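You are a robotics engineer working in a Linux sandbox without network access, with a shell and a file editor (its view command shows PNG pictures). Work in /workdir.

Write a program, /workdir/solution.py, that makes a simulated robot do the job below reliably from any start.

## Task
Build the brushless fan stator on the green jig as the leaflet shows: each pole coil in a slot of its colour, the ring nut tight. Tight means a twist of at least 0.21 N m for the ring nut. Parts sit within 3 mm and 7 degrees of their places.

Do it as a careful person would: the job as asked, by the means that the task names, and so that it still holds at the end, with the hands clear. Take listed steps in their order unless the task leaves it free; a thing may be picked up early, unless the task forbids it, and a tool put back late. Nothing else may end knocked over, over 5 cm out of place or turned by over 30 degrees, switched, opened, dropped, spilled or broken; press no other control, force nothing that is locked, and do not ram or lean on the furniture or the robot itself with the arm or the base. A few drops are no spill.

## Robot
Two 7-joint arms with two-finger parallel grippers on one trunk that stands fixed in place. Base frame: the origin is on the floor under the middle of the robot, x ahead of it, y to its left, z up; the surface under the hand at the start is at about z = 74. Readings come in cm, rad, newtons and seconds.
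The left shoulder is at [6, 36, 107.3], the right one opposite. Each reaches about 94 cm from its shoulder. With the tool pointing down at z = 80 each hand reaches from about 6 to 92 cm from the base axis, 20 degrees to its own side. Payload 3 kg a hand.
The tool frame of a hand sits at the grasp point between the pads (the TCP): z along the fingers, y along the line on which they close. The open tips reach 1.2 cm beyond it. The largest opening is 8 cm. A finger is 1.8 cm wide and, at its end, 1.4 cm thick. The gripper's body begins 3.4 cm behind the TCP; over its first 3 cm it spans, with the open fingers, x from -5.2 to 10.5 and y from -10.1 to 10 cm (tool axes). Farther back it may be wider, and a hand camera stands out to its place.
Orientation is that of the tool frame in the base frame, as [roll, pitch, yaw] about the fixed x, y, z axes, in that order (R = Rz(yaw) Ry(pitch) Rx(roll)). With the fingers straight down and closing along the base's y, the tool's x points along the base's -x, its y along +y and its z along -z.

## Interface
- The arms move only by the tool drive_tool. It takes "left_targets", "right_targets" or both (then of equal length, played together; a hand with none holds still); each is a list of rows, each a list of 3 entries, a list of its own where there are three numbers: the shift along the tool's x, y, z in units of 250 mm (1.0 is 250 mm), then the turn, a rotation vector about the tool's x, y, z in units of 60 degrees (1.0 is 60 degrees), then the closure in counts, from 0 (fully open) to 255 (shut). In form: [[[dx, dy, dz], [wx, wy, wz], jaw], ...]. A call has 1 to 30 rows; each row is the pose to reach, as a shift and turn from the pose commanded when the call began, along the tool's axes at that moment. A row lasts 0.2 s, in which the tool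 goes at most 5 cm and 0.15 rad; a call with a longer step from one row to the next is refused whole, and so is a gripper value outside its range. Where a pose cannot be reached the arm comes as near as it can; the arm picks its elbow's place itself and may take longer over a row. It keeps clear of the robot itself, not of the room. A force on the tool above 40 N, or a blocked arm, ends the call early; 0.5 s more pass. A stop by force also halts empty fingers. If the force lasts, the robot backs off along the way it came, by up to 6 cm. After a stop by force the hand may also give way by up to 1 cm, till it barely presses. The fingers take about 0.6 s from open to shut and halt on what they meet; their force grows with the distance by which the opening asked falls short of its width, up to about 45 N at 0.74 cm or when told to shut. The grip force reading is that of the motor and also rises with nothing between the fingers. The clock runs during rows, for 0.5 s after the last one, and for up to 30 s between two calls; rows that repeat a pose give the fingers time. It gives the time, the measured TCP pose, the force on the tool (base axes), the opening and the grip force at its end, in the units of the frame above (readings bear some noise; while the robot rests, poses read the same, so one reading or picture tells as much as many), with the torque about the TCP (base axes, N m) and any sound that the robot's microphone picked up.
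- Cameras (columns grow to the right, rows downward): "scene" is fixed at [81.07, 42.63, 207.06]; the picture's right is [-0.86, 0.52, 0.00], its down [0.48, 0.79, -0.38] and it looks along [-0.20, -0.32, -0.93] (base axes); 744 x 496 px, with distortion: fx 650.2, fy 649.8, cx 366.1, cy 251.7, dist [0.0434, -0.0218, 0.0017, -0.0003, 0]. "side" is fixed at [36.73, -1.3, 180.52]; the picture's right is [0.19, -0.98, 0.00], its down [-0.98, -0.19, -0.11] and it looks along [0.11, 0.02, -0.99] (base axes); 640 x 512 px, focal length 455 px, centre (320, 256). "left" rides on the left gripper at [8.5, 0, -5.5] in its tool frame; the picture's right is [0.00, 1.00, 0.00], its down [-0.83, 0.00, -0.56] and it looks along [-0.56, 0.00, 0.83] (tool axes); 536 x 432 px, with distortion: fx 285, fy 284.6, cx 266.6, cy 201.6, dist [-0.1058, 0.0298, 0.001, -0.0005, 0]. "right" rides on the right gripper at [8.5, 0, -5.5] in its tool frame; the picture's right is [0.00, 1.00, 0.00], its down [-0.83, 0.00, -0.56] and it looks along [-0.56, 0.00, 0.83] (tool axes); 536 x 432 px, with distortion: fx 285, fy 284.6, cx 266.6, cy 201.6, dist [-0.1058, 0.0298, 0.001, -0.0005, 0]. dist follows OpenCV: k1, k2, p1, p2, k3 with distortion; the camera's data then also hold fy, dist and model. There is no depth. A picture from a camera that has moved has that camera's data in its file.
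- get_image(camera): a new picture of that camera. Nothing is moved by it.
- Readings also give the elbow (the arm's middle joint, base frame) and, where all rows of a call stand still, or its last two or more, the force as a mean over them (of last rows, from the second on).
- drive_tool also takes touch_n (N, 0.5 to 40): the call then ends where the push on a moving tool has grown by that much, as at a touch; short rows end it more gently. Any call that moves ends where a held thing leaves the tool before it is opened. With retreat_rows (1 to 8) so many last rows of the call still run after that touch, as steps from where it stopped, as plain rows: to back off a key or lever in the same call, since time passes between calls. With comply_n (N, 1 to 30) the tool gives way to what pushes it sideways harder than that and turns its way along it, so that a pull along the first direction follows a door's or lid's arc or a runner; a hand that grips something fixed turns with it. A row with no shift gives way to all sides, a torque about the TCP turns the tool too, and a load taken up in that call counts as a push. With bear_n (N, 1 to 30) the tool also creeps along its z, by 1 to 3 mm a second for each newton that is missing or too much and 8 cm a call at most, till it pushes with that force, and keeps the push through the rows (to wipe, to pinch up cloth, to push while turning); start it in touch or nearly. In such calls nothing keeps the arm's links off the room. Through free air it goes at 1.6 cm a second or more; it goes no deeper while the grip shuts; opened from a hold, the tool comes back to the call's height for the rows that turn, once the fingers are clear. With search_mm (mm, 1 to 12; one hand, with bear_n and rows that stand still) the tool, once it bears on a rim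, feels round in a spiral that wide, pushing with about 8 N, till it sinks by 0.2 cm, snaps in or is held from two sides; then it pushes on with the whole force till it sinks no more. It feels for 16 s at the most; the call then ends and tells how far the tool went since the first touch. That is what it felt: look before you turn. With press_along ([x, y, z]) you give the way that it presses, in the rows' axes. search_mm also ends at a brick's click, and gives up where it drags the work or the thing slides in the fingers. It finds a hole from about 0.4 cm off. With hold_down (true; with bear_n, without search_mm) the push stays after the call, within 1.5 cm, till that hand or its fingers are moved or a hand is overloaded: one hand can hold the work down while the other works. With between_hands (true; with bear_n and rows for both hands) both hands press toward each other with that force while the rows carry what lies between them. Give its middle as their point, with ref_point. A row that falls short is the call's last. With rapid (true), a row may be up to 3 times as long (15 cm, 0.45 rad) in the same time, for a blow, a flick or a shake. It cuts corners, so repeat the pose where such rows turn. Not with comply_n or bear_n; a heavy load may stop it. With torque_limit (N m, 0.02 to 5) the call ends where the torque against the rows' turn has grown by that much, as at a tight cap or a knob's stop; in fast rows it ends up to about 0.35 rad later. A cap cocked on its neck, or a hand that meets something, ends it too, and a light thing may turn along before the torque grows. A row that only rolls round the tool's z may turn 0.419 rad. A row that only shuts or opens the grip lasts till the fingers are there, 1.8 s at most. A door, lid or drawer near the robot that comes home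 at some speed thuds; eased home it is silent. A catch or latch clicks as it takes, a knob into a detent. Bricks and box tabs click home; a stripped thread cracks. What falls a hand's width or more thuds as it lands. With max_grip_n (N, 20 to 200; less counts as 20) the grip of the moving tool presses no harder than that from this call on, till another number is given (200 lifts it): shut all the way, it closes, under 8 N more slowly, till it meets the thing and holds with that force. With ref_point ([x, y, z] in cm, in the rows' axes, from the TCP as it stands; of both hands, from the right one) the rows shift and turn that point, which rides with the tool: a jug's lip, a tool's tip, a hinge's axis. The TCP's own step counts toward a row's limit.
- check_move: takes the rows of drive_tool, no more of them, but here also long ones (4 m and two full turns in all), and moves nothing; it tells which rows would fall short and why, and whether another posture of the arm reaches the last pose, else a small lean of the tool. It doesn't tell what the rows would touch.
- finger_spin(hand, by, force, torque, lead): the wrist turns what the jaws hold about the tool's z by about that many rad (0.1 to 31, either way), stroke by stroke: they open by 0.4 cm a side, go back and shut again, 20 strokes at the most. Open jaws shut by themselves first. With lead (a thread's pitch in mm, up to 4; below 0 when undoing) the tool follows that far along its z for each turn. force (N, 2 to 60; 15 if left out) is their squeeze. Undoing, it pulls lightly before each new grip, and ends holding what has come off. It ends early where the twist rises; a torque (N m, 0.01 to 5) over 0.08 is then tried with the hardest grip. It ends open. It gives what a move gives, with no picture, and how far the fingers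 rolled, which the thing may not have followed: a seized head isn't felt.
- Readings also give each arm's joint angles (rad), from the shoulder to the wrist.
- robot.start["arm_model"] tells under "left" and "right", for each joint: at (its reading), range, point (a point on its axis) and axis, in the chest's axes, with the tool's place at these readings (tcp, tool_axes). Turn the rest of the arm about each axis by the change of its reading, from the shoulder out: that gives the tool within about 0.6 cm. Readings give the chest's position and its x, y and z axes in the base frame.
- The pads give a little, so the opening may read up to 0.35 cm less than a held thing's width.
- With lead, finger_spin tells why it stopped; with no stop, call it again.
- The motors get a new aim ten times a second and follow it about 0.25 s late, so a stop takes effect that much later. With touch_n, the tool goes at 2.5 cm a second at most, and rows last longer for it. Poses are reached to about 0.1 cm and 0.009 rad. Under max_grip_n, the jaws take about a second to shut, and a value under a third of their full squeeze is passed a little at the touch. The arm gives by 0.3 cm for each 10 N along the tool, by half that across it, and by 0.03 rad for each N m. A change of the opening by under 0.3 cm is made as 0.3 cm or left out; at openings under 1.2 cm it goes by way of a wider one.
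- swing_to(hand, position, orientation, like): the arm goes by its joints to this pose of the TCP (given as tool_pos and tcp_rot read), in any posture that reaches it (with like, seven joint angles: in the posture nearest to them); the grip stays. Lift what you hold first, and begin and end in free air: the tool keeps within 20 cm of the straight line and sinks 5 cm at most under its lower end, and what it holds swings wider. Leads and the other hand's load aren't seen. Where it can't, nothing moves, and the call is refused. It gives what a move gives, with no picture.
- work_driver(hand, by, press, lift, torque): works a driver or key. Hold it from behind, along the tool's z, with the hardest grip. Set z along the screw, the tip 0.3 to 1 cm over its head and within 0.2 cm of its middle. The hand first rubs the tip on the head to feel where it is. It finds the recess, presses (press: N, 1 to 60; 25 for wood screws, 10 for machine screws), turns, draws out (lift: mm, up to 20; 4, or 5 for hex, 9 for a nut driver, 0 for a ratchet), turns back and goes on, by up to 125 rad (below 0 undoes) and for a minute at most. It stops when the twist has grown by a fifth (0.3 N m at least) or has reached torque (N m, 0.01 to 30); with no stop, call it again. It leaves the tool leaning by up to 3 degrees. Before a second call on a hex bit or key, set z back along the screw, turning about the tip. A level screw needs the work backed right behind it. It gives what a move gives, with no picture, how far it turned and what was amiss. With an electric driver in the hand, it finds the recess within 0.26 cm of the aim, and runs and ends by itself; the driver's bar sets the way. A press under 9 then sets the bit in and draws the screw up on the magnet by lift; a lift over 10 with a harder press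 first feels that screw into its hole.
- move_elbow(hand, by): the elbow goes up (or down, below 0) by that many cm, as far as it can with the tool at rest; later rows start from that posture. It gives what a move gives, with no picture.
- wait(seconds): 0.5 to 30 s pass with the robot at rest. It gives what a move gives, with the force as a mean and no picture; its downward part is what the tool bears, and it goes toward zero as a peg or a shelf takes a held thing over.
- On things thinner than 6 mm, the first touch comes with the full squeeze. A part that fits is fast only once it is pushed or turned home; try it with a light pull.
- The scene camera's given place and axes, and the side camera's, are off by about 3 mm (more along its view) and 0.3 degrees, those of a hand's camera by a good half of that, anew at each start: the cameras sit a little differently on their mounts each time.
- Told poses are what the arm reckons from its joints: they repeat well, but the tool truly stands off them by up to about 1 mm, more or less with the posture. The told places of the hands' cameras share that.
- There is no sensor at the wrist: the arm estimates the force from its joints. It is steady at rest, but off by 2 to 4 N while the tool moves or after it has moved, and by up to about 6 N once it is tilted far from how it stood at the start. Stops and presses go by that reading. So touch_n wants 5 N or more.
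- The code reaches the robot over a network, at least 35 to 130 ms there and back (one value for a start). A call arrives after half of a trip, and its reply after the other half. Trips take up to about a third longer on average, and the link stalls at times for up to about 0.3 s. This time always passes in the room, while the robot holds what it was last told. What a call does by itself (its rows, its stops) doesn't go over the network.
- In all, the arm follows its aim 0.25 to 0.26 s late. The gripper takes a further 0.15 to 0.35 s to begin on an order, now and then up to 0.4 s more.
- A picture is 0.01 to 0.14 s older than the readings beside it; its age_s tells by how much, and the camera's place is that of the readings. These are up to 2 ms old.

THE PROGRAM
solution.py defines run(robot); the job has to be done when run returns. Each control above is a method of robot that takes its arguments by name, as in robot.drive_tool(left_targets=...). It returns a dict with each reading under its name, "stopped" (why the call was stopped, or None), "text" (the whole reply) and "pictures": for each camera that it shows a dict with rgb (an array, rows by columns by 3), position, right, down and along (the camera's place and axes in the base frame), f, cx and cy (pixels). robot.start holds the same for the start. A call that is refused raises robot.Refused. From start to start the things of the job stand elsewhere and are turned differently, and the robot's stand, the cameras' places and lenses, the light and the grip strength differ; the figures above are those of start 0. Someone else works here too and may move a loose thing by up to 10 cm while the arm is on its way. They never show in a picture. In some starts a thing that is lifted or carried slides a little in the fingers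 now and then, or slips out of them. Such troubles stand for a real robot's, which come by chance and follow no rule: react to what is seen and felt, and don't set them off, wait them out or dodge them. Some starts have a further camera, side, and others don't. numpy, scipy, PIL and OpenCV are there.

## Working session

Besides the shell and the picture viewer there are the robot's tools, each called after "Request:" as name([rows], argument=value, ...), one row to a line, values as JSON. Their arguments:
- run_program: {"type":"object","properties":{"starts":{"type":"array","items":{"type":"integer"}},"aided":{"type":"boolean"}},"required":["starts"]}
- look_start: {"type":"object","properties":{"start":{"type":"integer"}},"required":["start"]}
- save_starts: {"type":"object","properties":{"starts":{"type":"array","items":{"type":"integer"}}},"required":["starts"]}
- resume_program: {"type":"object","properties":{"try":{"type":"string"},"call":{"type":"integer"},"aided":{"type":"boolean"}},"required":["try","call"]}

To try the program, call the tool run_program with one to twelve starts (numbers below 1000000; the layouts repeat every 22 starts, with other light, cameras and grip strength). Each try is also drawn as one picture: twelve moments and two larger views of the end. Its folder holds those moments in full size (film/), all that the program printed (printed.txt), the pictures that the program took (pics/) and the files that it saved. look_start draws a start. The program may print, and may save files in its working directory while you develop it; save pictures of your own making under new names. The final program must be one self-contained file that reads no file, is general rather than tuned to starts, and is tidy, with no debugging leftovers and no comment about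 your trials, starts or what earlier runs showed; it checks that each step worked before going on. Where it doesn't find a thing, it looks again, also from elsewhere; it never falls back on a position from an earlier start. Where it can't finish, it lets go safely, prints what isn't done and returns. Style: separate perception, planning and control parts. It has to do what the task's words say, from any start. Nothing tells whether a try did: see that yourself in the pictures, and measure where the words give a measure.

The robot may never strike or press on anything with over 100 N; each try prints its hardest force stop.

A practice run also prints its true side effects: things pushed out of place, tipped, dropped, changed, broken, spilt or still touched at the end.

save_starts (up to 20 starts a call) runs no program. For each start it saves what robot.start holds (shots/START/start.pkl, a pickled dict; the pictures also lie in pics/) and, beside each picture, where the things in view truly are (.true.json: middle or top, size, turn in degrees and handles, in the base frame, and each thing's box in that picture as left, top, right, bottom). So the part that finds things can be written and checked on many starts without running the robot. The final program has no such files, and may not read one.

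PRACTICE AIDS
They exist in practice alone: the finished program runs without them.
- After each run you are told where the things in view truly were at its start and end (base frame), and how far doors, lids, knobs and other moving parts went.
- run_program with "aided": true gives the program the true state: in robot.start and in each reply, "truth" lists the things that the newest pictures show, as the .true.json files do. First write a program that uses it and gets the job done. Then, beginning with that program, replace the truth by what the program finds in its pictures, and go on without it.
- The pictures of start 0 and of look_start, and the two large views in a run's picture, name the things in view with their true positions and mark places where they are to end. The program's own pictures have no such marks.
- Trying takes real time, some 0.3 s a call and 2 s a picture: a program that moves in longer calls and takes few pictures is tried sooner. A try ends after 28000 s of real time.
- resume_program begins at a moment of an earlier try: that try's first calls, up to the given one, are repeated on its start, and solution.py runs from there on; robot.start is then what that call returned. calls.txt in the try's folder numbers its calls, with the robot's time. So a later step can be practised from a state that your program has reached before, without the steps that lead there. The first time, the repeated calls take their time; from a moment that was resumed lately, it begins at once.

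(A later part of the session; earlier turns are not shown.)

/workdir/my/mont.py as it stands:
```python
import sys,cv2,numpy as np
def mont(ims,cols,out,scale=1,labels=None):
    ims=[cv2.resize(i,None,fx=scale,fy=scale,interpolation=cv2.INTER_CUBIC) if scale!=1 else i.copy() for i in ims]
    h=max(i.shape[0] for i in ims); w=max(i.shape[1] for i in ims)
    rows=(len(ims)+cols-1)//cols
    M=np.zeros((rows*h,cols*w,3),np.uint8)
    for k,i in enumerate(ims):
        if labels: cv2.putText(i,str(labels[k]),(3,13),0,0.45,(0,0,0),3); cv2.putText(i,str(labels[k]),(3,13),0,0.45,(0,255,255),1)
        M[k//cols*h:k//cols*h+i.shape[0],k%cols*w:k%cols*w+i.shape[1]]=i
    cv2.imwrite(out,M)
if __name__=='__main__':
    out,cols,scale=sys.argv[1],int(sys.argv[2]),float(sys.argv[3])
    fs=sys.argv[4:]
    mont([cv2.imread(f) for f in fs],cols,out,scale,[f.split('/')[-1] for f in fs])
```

Request:
run_program(starts=[3,5], aided=true)

```text
start 3: the program ran to its end; ended at 75 s after 46 calls; force stops 0; side effects: none; picture: runs/008_start3/film.png
truly, at the start (base frame, cm): red pole coil middle [77.8, 8.8, 75.5], turned 25.0 degrees; yellow pole coil middle [66.2, 17.2, 75.5], turned 82.0 degrees; blue pole coil middle [75.0, -12.7, 75.5], turned -31.0 degrees; red pole coil middle [43.7, 12.8, 75.5], turned 28.0 degrees; yellow pole coil middle [77.1, 18.1, 75.5], turned 9.0 degrees; blue pole coil middle [51.9, 3.4, 75.5], turned 133.0 degrees; clamp disc middle [46.1, -26.6, 74.7], turned -176.0 degrees; nylon spacer middle [57.1, -22.0, 74.6], turned -138.0 degrees; driver board middle [74.2, -24.8, 74.7], turned 120.0 degrees; ring nut middle [49.9, -15.7, 74.7], turned -32.0 degrees; spares box lid flap middle [44.7, 31.9, 74.1], turned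 to 0.0 degrees (shut 90.0, open 0.0); stator hub middle [65.7, -2.0, 80.0], turned -90.0 degrees; spares box left lid wing middle [55.2, 41.2, 74.1], turned to 0.0 degrees (shut 90.0, open 0.0); top cover middle [61.9, -47.5, 76.0], turned -90.0 degrees; spares box lid middle [44.7, 41.5, 74.1], turned to 0.0 degrees (shut 90.0, open 0.0); rotor ring middle [76.7, -39.5, 74.8], turned -90.0 degrees
truly, at the end (base frame, cm): red pole coil middle [77.8, 8.8, 75.5], turned 25.0 degrees; yellow pole coil middle [66.2, 17.2, 75.5], turned 82.0 degrees; blue pole coil middle [75.0, -12.7, 75.5], turned -31.0 degrees; red pole coil middle [43.7, 12.8, 75.5], turned 28.0 degrees; yellow pole coil middle [77.1, 18.1, 75.5], turned 9.0 degrees; blue pole coil middle [51.9, 3.4, 75.5], turned 133.0 degrees; clamp disc middle [46.1, -26.6, 74.7], turned -176.0 degrees; nylon spacer middle [57.1, -22.0, 74.6], turned -138.0 degrees; driver board middle [74.2, -24.8, 74.7], turned 120.0 degrees; ring nut middle [49.9, -15.7, 74.7], turned -32.0 degrees; spares box back wall middle [44.7, 51.6, 74.1], turned to -0.0 degrees (shut 90.0, open 0.0); spares box lid middle [44.7, 41.5, 74.1], turned to 0.0 degrees (shut 90.0, open 0.0); spares box left back ear middle [56.2, 51.6, 74.1], turned to 0.0 degrees (shut 90.0, open 0.0); spares box middle [44.7, 62.2, 74.1], turned 180.0 degrees; spares box right back ear middle [33.2, 51.6, 74.1], turned to 0.0 degrees (shut 90.0, open 0.0); top cover middle [61.9, -47.5, 76.0], turned -90.0 degrees
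truly, parts that move: spares box lid flap turns from 90 (shut) to 0 (open) degrees: 0 at the start, 0 to 0 on the way, 0 at the end; spares box left lid wing turns from 90 (shut) to 0 (open) degrees: 0 at the start, 0 to 0 on the way, 0 at the end; spares box lid turns from 90 (shut) to 0 (open) degrees: 0 at the start, 0 to 0 on the way, 0 at the end; spares box right lid wing turns from 90 (shut) to 0 (open) degrees: 0 at the start, 0 to 0 on the way, 0 at the end; spares box back wall turns from 90 (shut) to 0 (open) degrees: -0 at the start, -0 to -0 on the way, -0 at the end; spares box left back ear turns from 90 (shut) to 0 (open) degrees: 0 at the start, 0 to 0 on the way, 0 at the end; spares box right back ear turns from 90 (shut) to 0 (open) degrees: 0 at the start, 0 to 0 on the way, 0 at the end
03, 0.155, 1.534, -0.133, 0.915, -2.45] t 21.7 6.1
left [65.7 -2.  88.5] err [-0.01  0.04  0.06] 0.01 posture [9.94 0.   0.91] j [0.682, 0.7, -0.145, 1.538, 0.124, 0.913, -0.864] t 25.5 3.0
left [65.7 -2.  88.5] err [ 0.   -0.09 -0.03] 0.003 posture [9.94 1.75 0.91] j [0.925, 0.754, -0.449, 1.524, 0.372, 0.948, 0.759] t 29.4 2.8
left [77.1  9.1 89. ] err [-0.06  0.11 -0.01] 0.008 posture [4.7  0.79 1.07] j [0.583, 0.909, -0.337, 1.192, 0.291, 1.091, -0.127] t 31.6 1.8
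left [66.2 17.2 89. ] err [0.02 0.01 0.04] 0.007 posture [17.62  0.79  0.77] j [0.66, 0.508, -0.384, 1.894, 0.267, 0.791, -0.178] t 33.4 1.4
left [43.7 12.8 89. ] err [ 0.06 -0.05 -0.09] 0.006 posture [36.39  0.79  0.53] j [0.922, 0.028, -0.367, 2.592, 0.014, 0.52, -0.01] t 35.7 1.9
left [77.1 18.1 89. ] err [-0.03  0.18 -0.13] 0.007 posture [7.38 0.79 0.98] j [0.518, 0.812, -0.372, 1.381, 0.314, 1.007, -0.155] t 38.5 2.7
left [51.9  3.4 89. ] err [-0.05  0.01  0.15] 0.003 posture [24.38  0.79  0.66] j [0.916, 0.318, -0.298, 2.173, 0.145, 0.672, -0.101] t 41.1 2.2
left [ 45.  50. 108.] err [ 0.06  0.07 -0.1 ] 0.005 posture [32.91  0.44  1.08] j [0.443, -0.545, -0.712, 2.456, -0.382, 1.15, -0.03] t 45.2 3.2
right [65.7 -2.  88.5] err [0.08 0.01 0.07] 0.002 posture [12.01 -1.75  0.86] j [0.323, 0.648, 0.227, 1.639, -0.176, 0.873, 1.063] t 49.4 4.1
right [65.7 -2.  88.5] err [0.05 0.06 0.01] 0.005 posture [12.01  0.    0.86] j [0.07, 0.717, 0.539, 1.625, -0.442, 0.925, -0.529] t 53.2 3.0
right [65.7 -2.  88.5] err [-0.01 -0.03 -0.02] 0.005 posture [12.01  1.75  0.86] j [-0.143, 0.838, 0.824, 1.613, -0.703, 1.005, -2.142] t 57.0 3.0
right [ 75.  -12.7  89. ] err [0.05 0.01 0.03] 0.006 posture [ 7.87 -0.79  0.97] j [0.08, 0.785, 0.326, 1.41, -0.279, 0.986, 0.147] t 63.0 5.2
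right [ 46.1 -26.6  89. ] err [-0.05 -0.01  0.15] 0.006 posture [39.46 -0.79  0.51] j [-0.148, -0.061, 0.386, 2.686, 0.04, 0.518, -0.028] t 65.8 2.6
right [ 57.1 -22.   89. ] err [ 0.09 -0.02 -0.02] 0.003 posture [27.69 -0.79  0.62] j [-0.106, 0.248, 0.367, 2.29, -0.15, 0.625, 0.103] t 67.5 1.2
right [ 74.2 -24.8  89. ] err [-0.06 -0.06 -0.03] 0.005 posture [11.58 -0.79  0.88] j [-0.089, 0.658, 0.298, 1.627, -0.229, 0.888, 0.131] t 69.5 1.5
right [ 49.9 -15.7  89. ] err [0.03 0.03 0.12] 0.005 posture [32.3  -0.79  0.57] j [-0.056, 0.136, 0.48, 2.449, -0.113, 0.578, 0.084] t 72.0 2.1
right [ 45. -50. 108.] err [ 0.01  0.04 -0.01] 0.006 posture [32.91 -0.44  1.08] j [-0.407, -0.412, 0.058, 2.473, 0.028, 1.084, -0.368] t 75.4 3.2

start 5: the program ran to its end; ended at 73 s after 46 calls; force stops 0; side effects: none; picture: runs/008_start5/film.png
truly, at the start (base frame, cm): red pole coil middle [68.4, -12.5, 75.5], turned -77.0 degrees; yellow pole coil middle [70.8, 21.2, 75.5], turned -19.0 degrees; blue pole coil middle [54.9, 15.3, 75.5], turned 140.0 degrees; red pole coil middle [85.5, 0.7, 75.5], turned -159.0 degrees; yellow pole coil middle [84.6, 24.1, 75.5], turned 33.0 degrees; blue pole coil middle [60.7, 6.2, 75.5], turned 141.0 degrees; clamp disc middle [52.7, -22.5, 74.7], turned -131.0 degrees; nylon spacer middle [71.8, 8.1, 74.6], turned -110.0 degrees; driver board middle [80.4, -23.7, 74.7], turned 80.0 degrees; ring nut middle [70.3, -28.4, 74.7], turned -175.0 degrees; spares box lid flap middle [54.7, 31.9, 74.1], turned to 0.0 degrees (shut 90.0, open 0.0); stator hub middle [75.7, -2.0, 80.0], turned -90.0 degrees
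truly, at the end (base frame, cm): red pole coil middle [68.4, -12.5, 75.5], turned -77.0 degrees; yellow pole coil middle [70.8, 21.2, 75.5], turned -19.0 degrees; blue pole coil middle [54.9, 15.3, 75.5], turned 140.0 degrees; red pole coil middle [85.5, 0.7, 75.5], turned -159.0 degrees; yellow pole coil middle [84.6, 24.1, 75.5], turned 33.0 degrees; blue pole coil middle [60.7, 6.2, 75.5], turned 141.0 degrees; clamp disc middle [52.7, -22.5, 74.7], turned -131.0 degrees; nylon spacer middle [71.8, 8.1, 74.6], turned -110.0 degrees; driver board middle [80.4, -23.7, 74.7], turned 80.0 degrees; ring nut middle [70.3, -28.4, 74.7], turned -175.0 degrees; spares box right back ear middle [43.2, 51.6, 74.1], turned to 0.0 degrees (shut 90.0, open 0.0); spares box right lid wing middle [44.2, 41.2, 74.1], turned to 0.0 degrees (shut 90.0, open 0.0); spares box back wall middle [54.7, 51.6, 74.1], turned to -0.0 degrees (shut 90.0, open 0.0); spares box right side middle [43.1, 62.2, 74.1], turned to 0.0 degrees (shut 90.0, open 0.0); spares box lid middle [54.7, 41.5, 74.1], turned to 0.0 degrees (shut 90.0, open 0.0); spares box middle [54.7, 62.2, 74.1], turned 180.0 degrees
truly, parts that move: spares box lid flap turns from 90 (shut) to 0 (open) degrees: 0 at the start, 0 to 0 on the way, 0 at the end; spares box right lid wing turns from 90 (shut) to 0 (open) degrees: 0 at the start, 0 to 0 on the way, 0 at the end; spares box lid turns from 90 (shut) to 0 (open) degrees: 0 at the start, 0 to 0 on the way, 0 at the end; spares box right back ear turns from 90 (shut) to 0 (open) degrees: 0 at the start, 0 to 0 on the way, 0 at the end; spares box left lid wing turns from 90 (shut) to 0 (open) degrees: 0 at the start, 0 to 0 on the way, 0 at the end; spares box left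 back ear turns from 90 (shut) to 0 (open) degrees: 0 at the start, 0 to 0 on the way, 0 at the end; spares box back wall turns from 90 (shut) to 0 (open) degrees: -0 at the start, -0 to -0 on the way, -0 at the end; spares box right side turns from 90 (shut) to 0 (open) degrees: 0 at the start, 0 to 0 on the way, 0 at the end
079, 0.15, 0.855, -0.138, 1.211, -2.48] t 20.9 6.6
left [75.7 -2.  88.5] err [0.02 0.01 0.03] 0.003 posture [1.33 0.   1.21] j [0.536, 1.075, -0.075, 0.859, 0.072, 1.206, -0.812] t 24.7 3.1
left [75.7 -2.  88.5] err [-0.04 -0.05 -0.08] 0.003 posture [1.33 1.75 1.21] j [0.665, 1.107, -0.344, 0.845, 0.323, 1.232, 0.857] t 28.5 2.8
left [70.8 21.2 89. ] err [0.02 0.01 0.02] 0.006 posture [14.22  0.79  0.83] j [0.501, 0.586, -0.312, 1.747, 0.236, 0.843, -0.148] t 30.7 1.7
left [54.9 15.3 89. ] err [ 0.04  0.02 -0.03] 0.006 posture [27.57  0.79  0.62] j [0.681, 0.241, -0.276, 2.292, 0.106, 0.618, -0.07] t 32.7 1.6
left [75.5  5.2 89. ] err [ 0.01 -0.04 -0.08] 0.004 posture [4.7  0.79 1.07] j [0.56, 0.899, -0.218, 1.185, 0.194, 1.082, -0.091] t 35.0 1.7
left [81.1 24.6 89. ] err [-0.05  0.03 -0.01] 0.005 posture [4.7  0.79 1.07] j [0.346, 0.906, -0.302, 1.19, 0.271, 1.087, -0.119] t 37.2 1.8
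left [60.7  6.2 89. ] err [-0.06  0.02 -0.08] 0.005 posture [18.4   0.79  0.75] j [0.726, 0.466, -0.239, 1.936, 0.152, 0.759, -0.103] t 39.6 2.0
left [71.8  8.1 89. ] err [-0.03  0.06 -0.03] 0.004 posture [9.22 0.79 0.94] j [0.59, 0.724, -0.239, 1.496, 0.192, 0.942, -0.103] t 41.2 1.5
left [ 45.  50. 108.] err [-0.05 -0.03  0.05] 0.003 posture [32.91  0.44  1.08] j [0.271, -0.492, -0.56, 2.466, -0.284, 1.119, -0.11] t 45.4 3.2
right [75.7 -2.  88.5] err [-0.06  0.01 -0.05] 0.007 posture [ 3.16 -1.75  1.12] j [0.379, 0.963, 0.129, 1.068, -0.124, 1.119, 1.012] t 49.8 4.3
right [75.7 -2.  88.5] err [-0.04 -0.02  0.02] 0.004 posture [3.16 0.   1.12] j [0.225, 0.998, 0.389, 1.058, -0.353, 1.147, -0.644] t 53.6 2.9
right [75.7 -2.  88.5] err [-0.03  0.04 -0.03] 0.003 posture [3.16 1.75 1.12] j [0.091, 1.073, 0.654, 1.04, -0.611, 1.203, -2.299] t 57.4 3.0
right [ 68.4 -12.5  89. ] err [-0.03 -0.04  0.03] 0.005 posture [14.01 -0.79  0.83] j [0.134, 0.583, 0.253, 1.742, -0.183, 0.838, 0.106] t 63.3 5.4
right [ 52.7 -22.5  89. ] err [-0.07  0.01 -0.01] 0.007 posture [32.06 -0.79  0.57] j [0.014, 0.131, 0.264, 2.443, -0.073, 0.576, 0.051] t 65.3 1.7
right [ 80.4 -23.7  89. ] err [ 0.04 -0.18  0.03] 0.007 posture [ 5.29 -0.79  1.05] j [0.03, 0.864, 0.19, 1.241, -0.159, 1.051, 0.075] t 67.7 1.8
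right [ 70.3 -28.4  89. ] err [-0.02  0.03  0.02] 0.007 posture [15.94 -0.79  0.79] j [-0.052, 0.524, 0.187, 1.831, -0.141, 0.798, 0.089] t 69.3 1.3
right [ 45. -50. 108.] err [-0.02  0.04 -0.08] 0.005 posture [32.91 -0.44  1.08] j [-0.311, -0.412, -0.031, 2.477, -0.012, 1.079, -0.328] t 72.7 2.3
```

```bash
cd /workdir; ls runs/008_start3 runs/008_start3/pics | grep -v json | tr '\n' ' '; python3 my/mont.py my/a.png 4 0.75 $(ls runs/008_start3/pics/*.png | grep -v 000_ | head -4) $(ls runs/008_start5/pics/*.png | grep -v 000_ | head -8)
```

```text
runs/008_start3: calls.txt film film.png pics printed.txt solution.py  runs/008_start3/pics: 000_left.png 000_right.png 000_scene.png 000_side.png 002_left.png 004_right.png 007_left.png 009_right.png 016_left.png 019_left.png 021_left.png 024_left.png 026_left.png 028_left.png 031_left.png 033_left.png 037_right.png 040_right.png 042_right.png 046_right.png 048_right.png 051_right.png 053_right.png 055_right.png 
```

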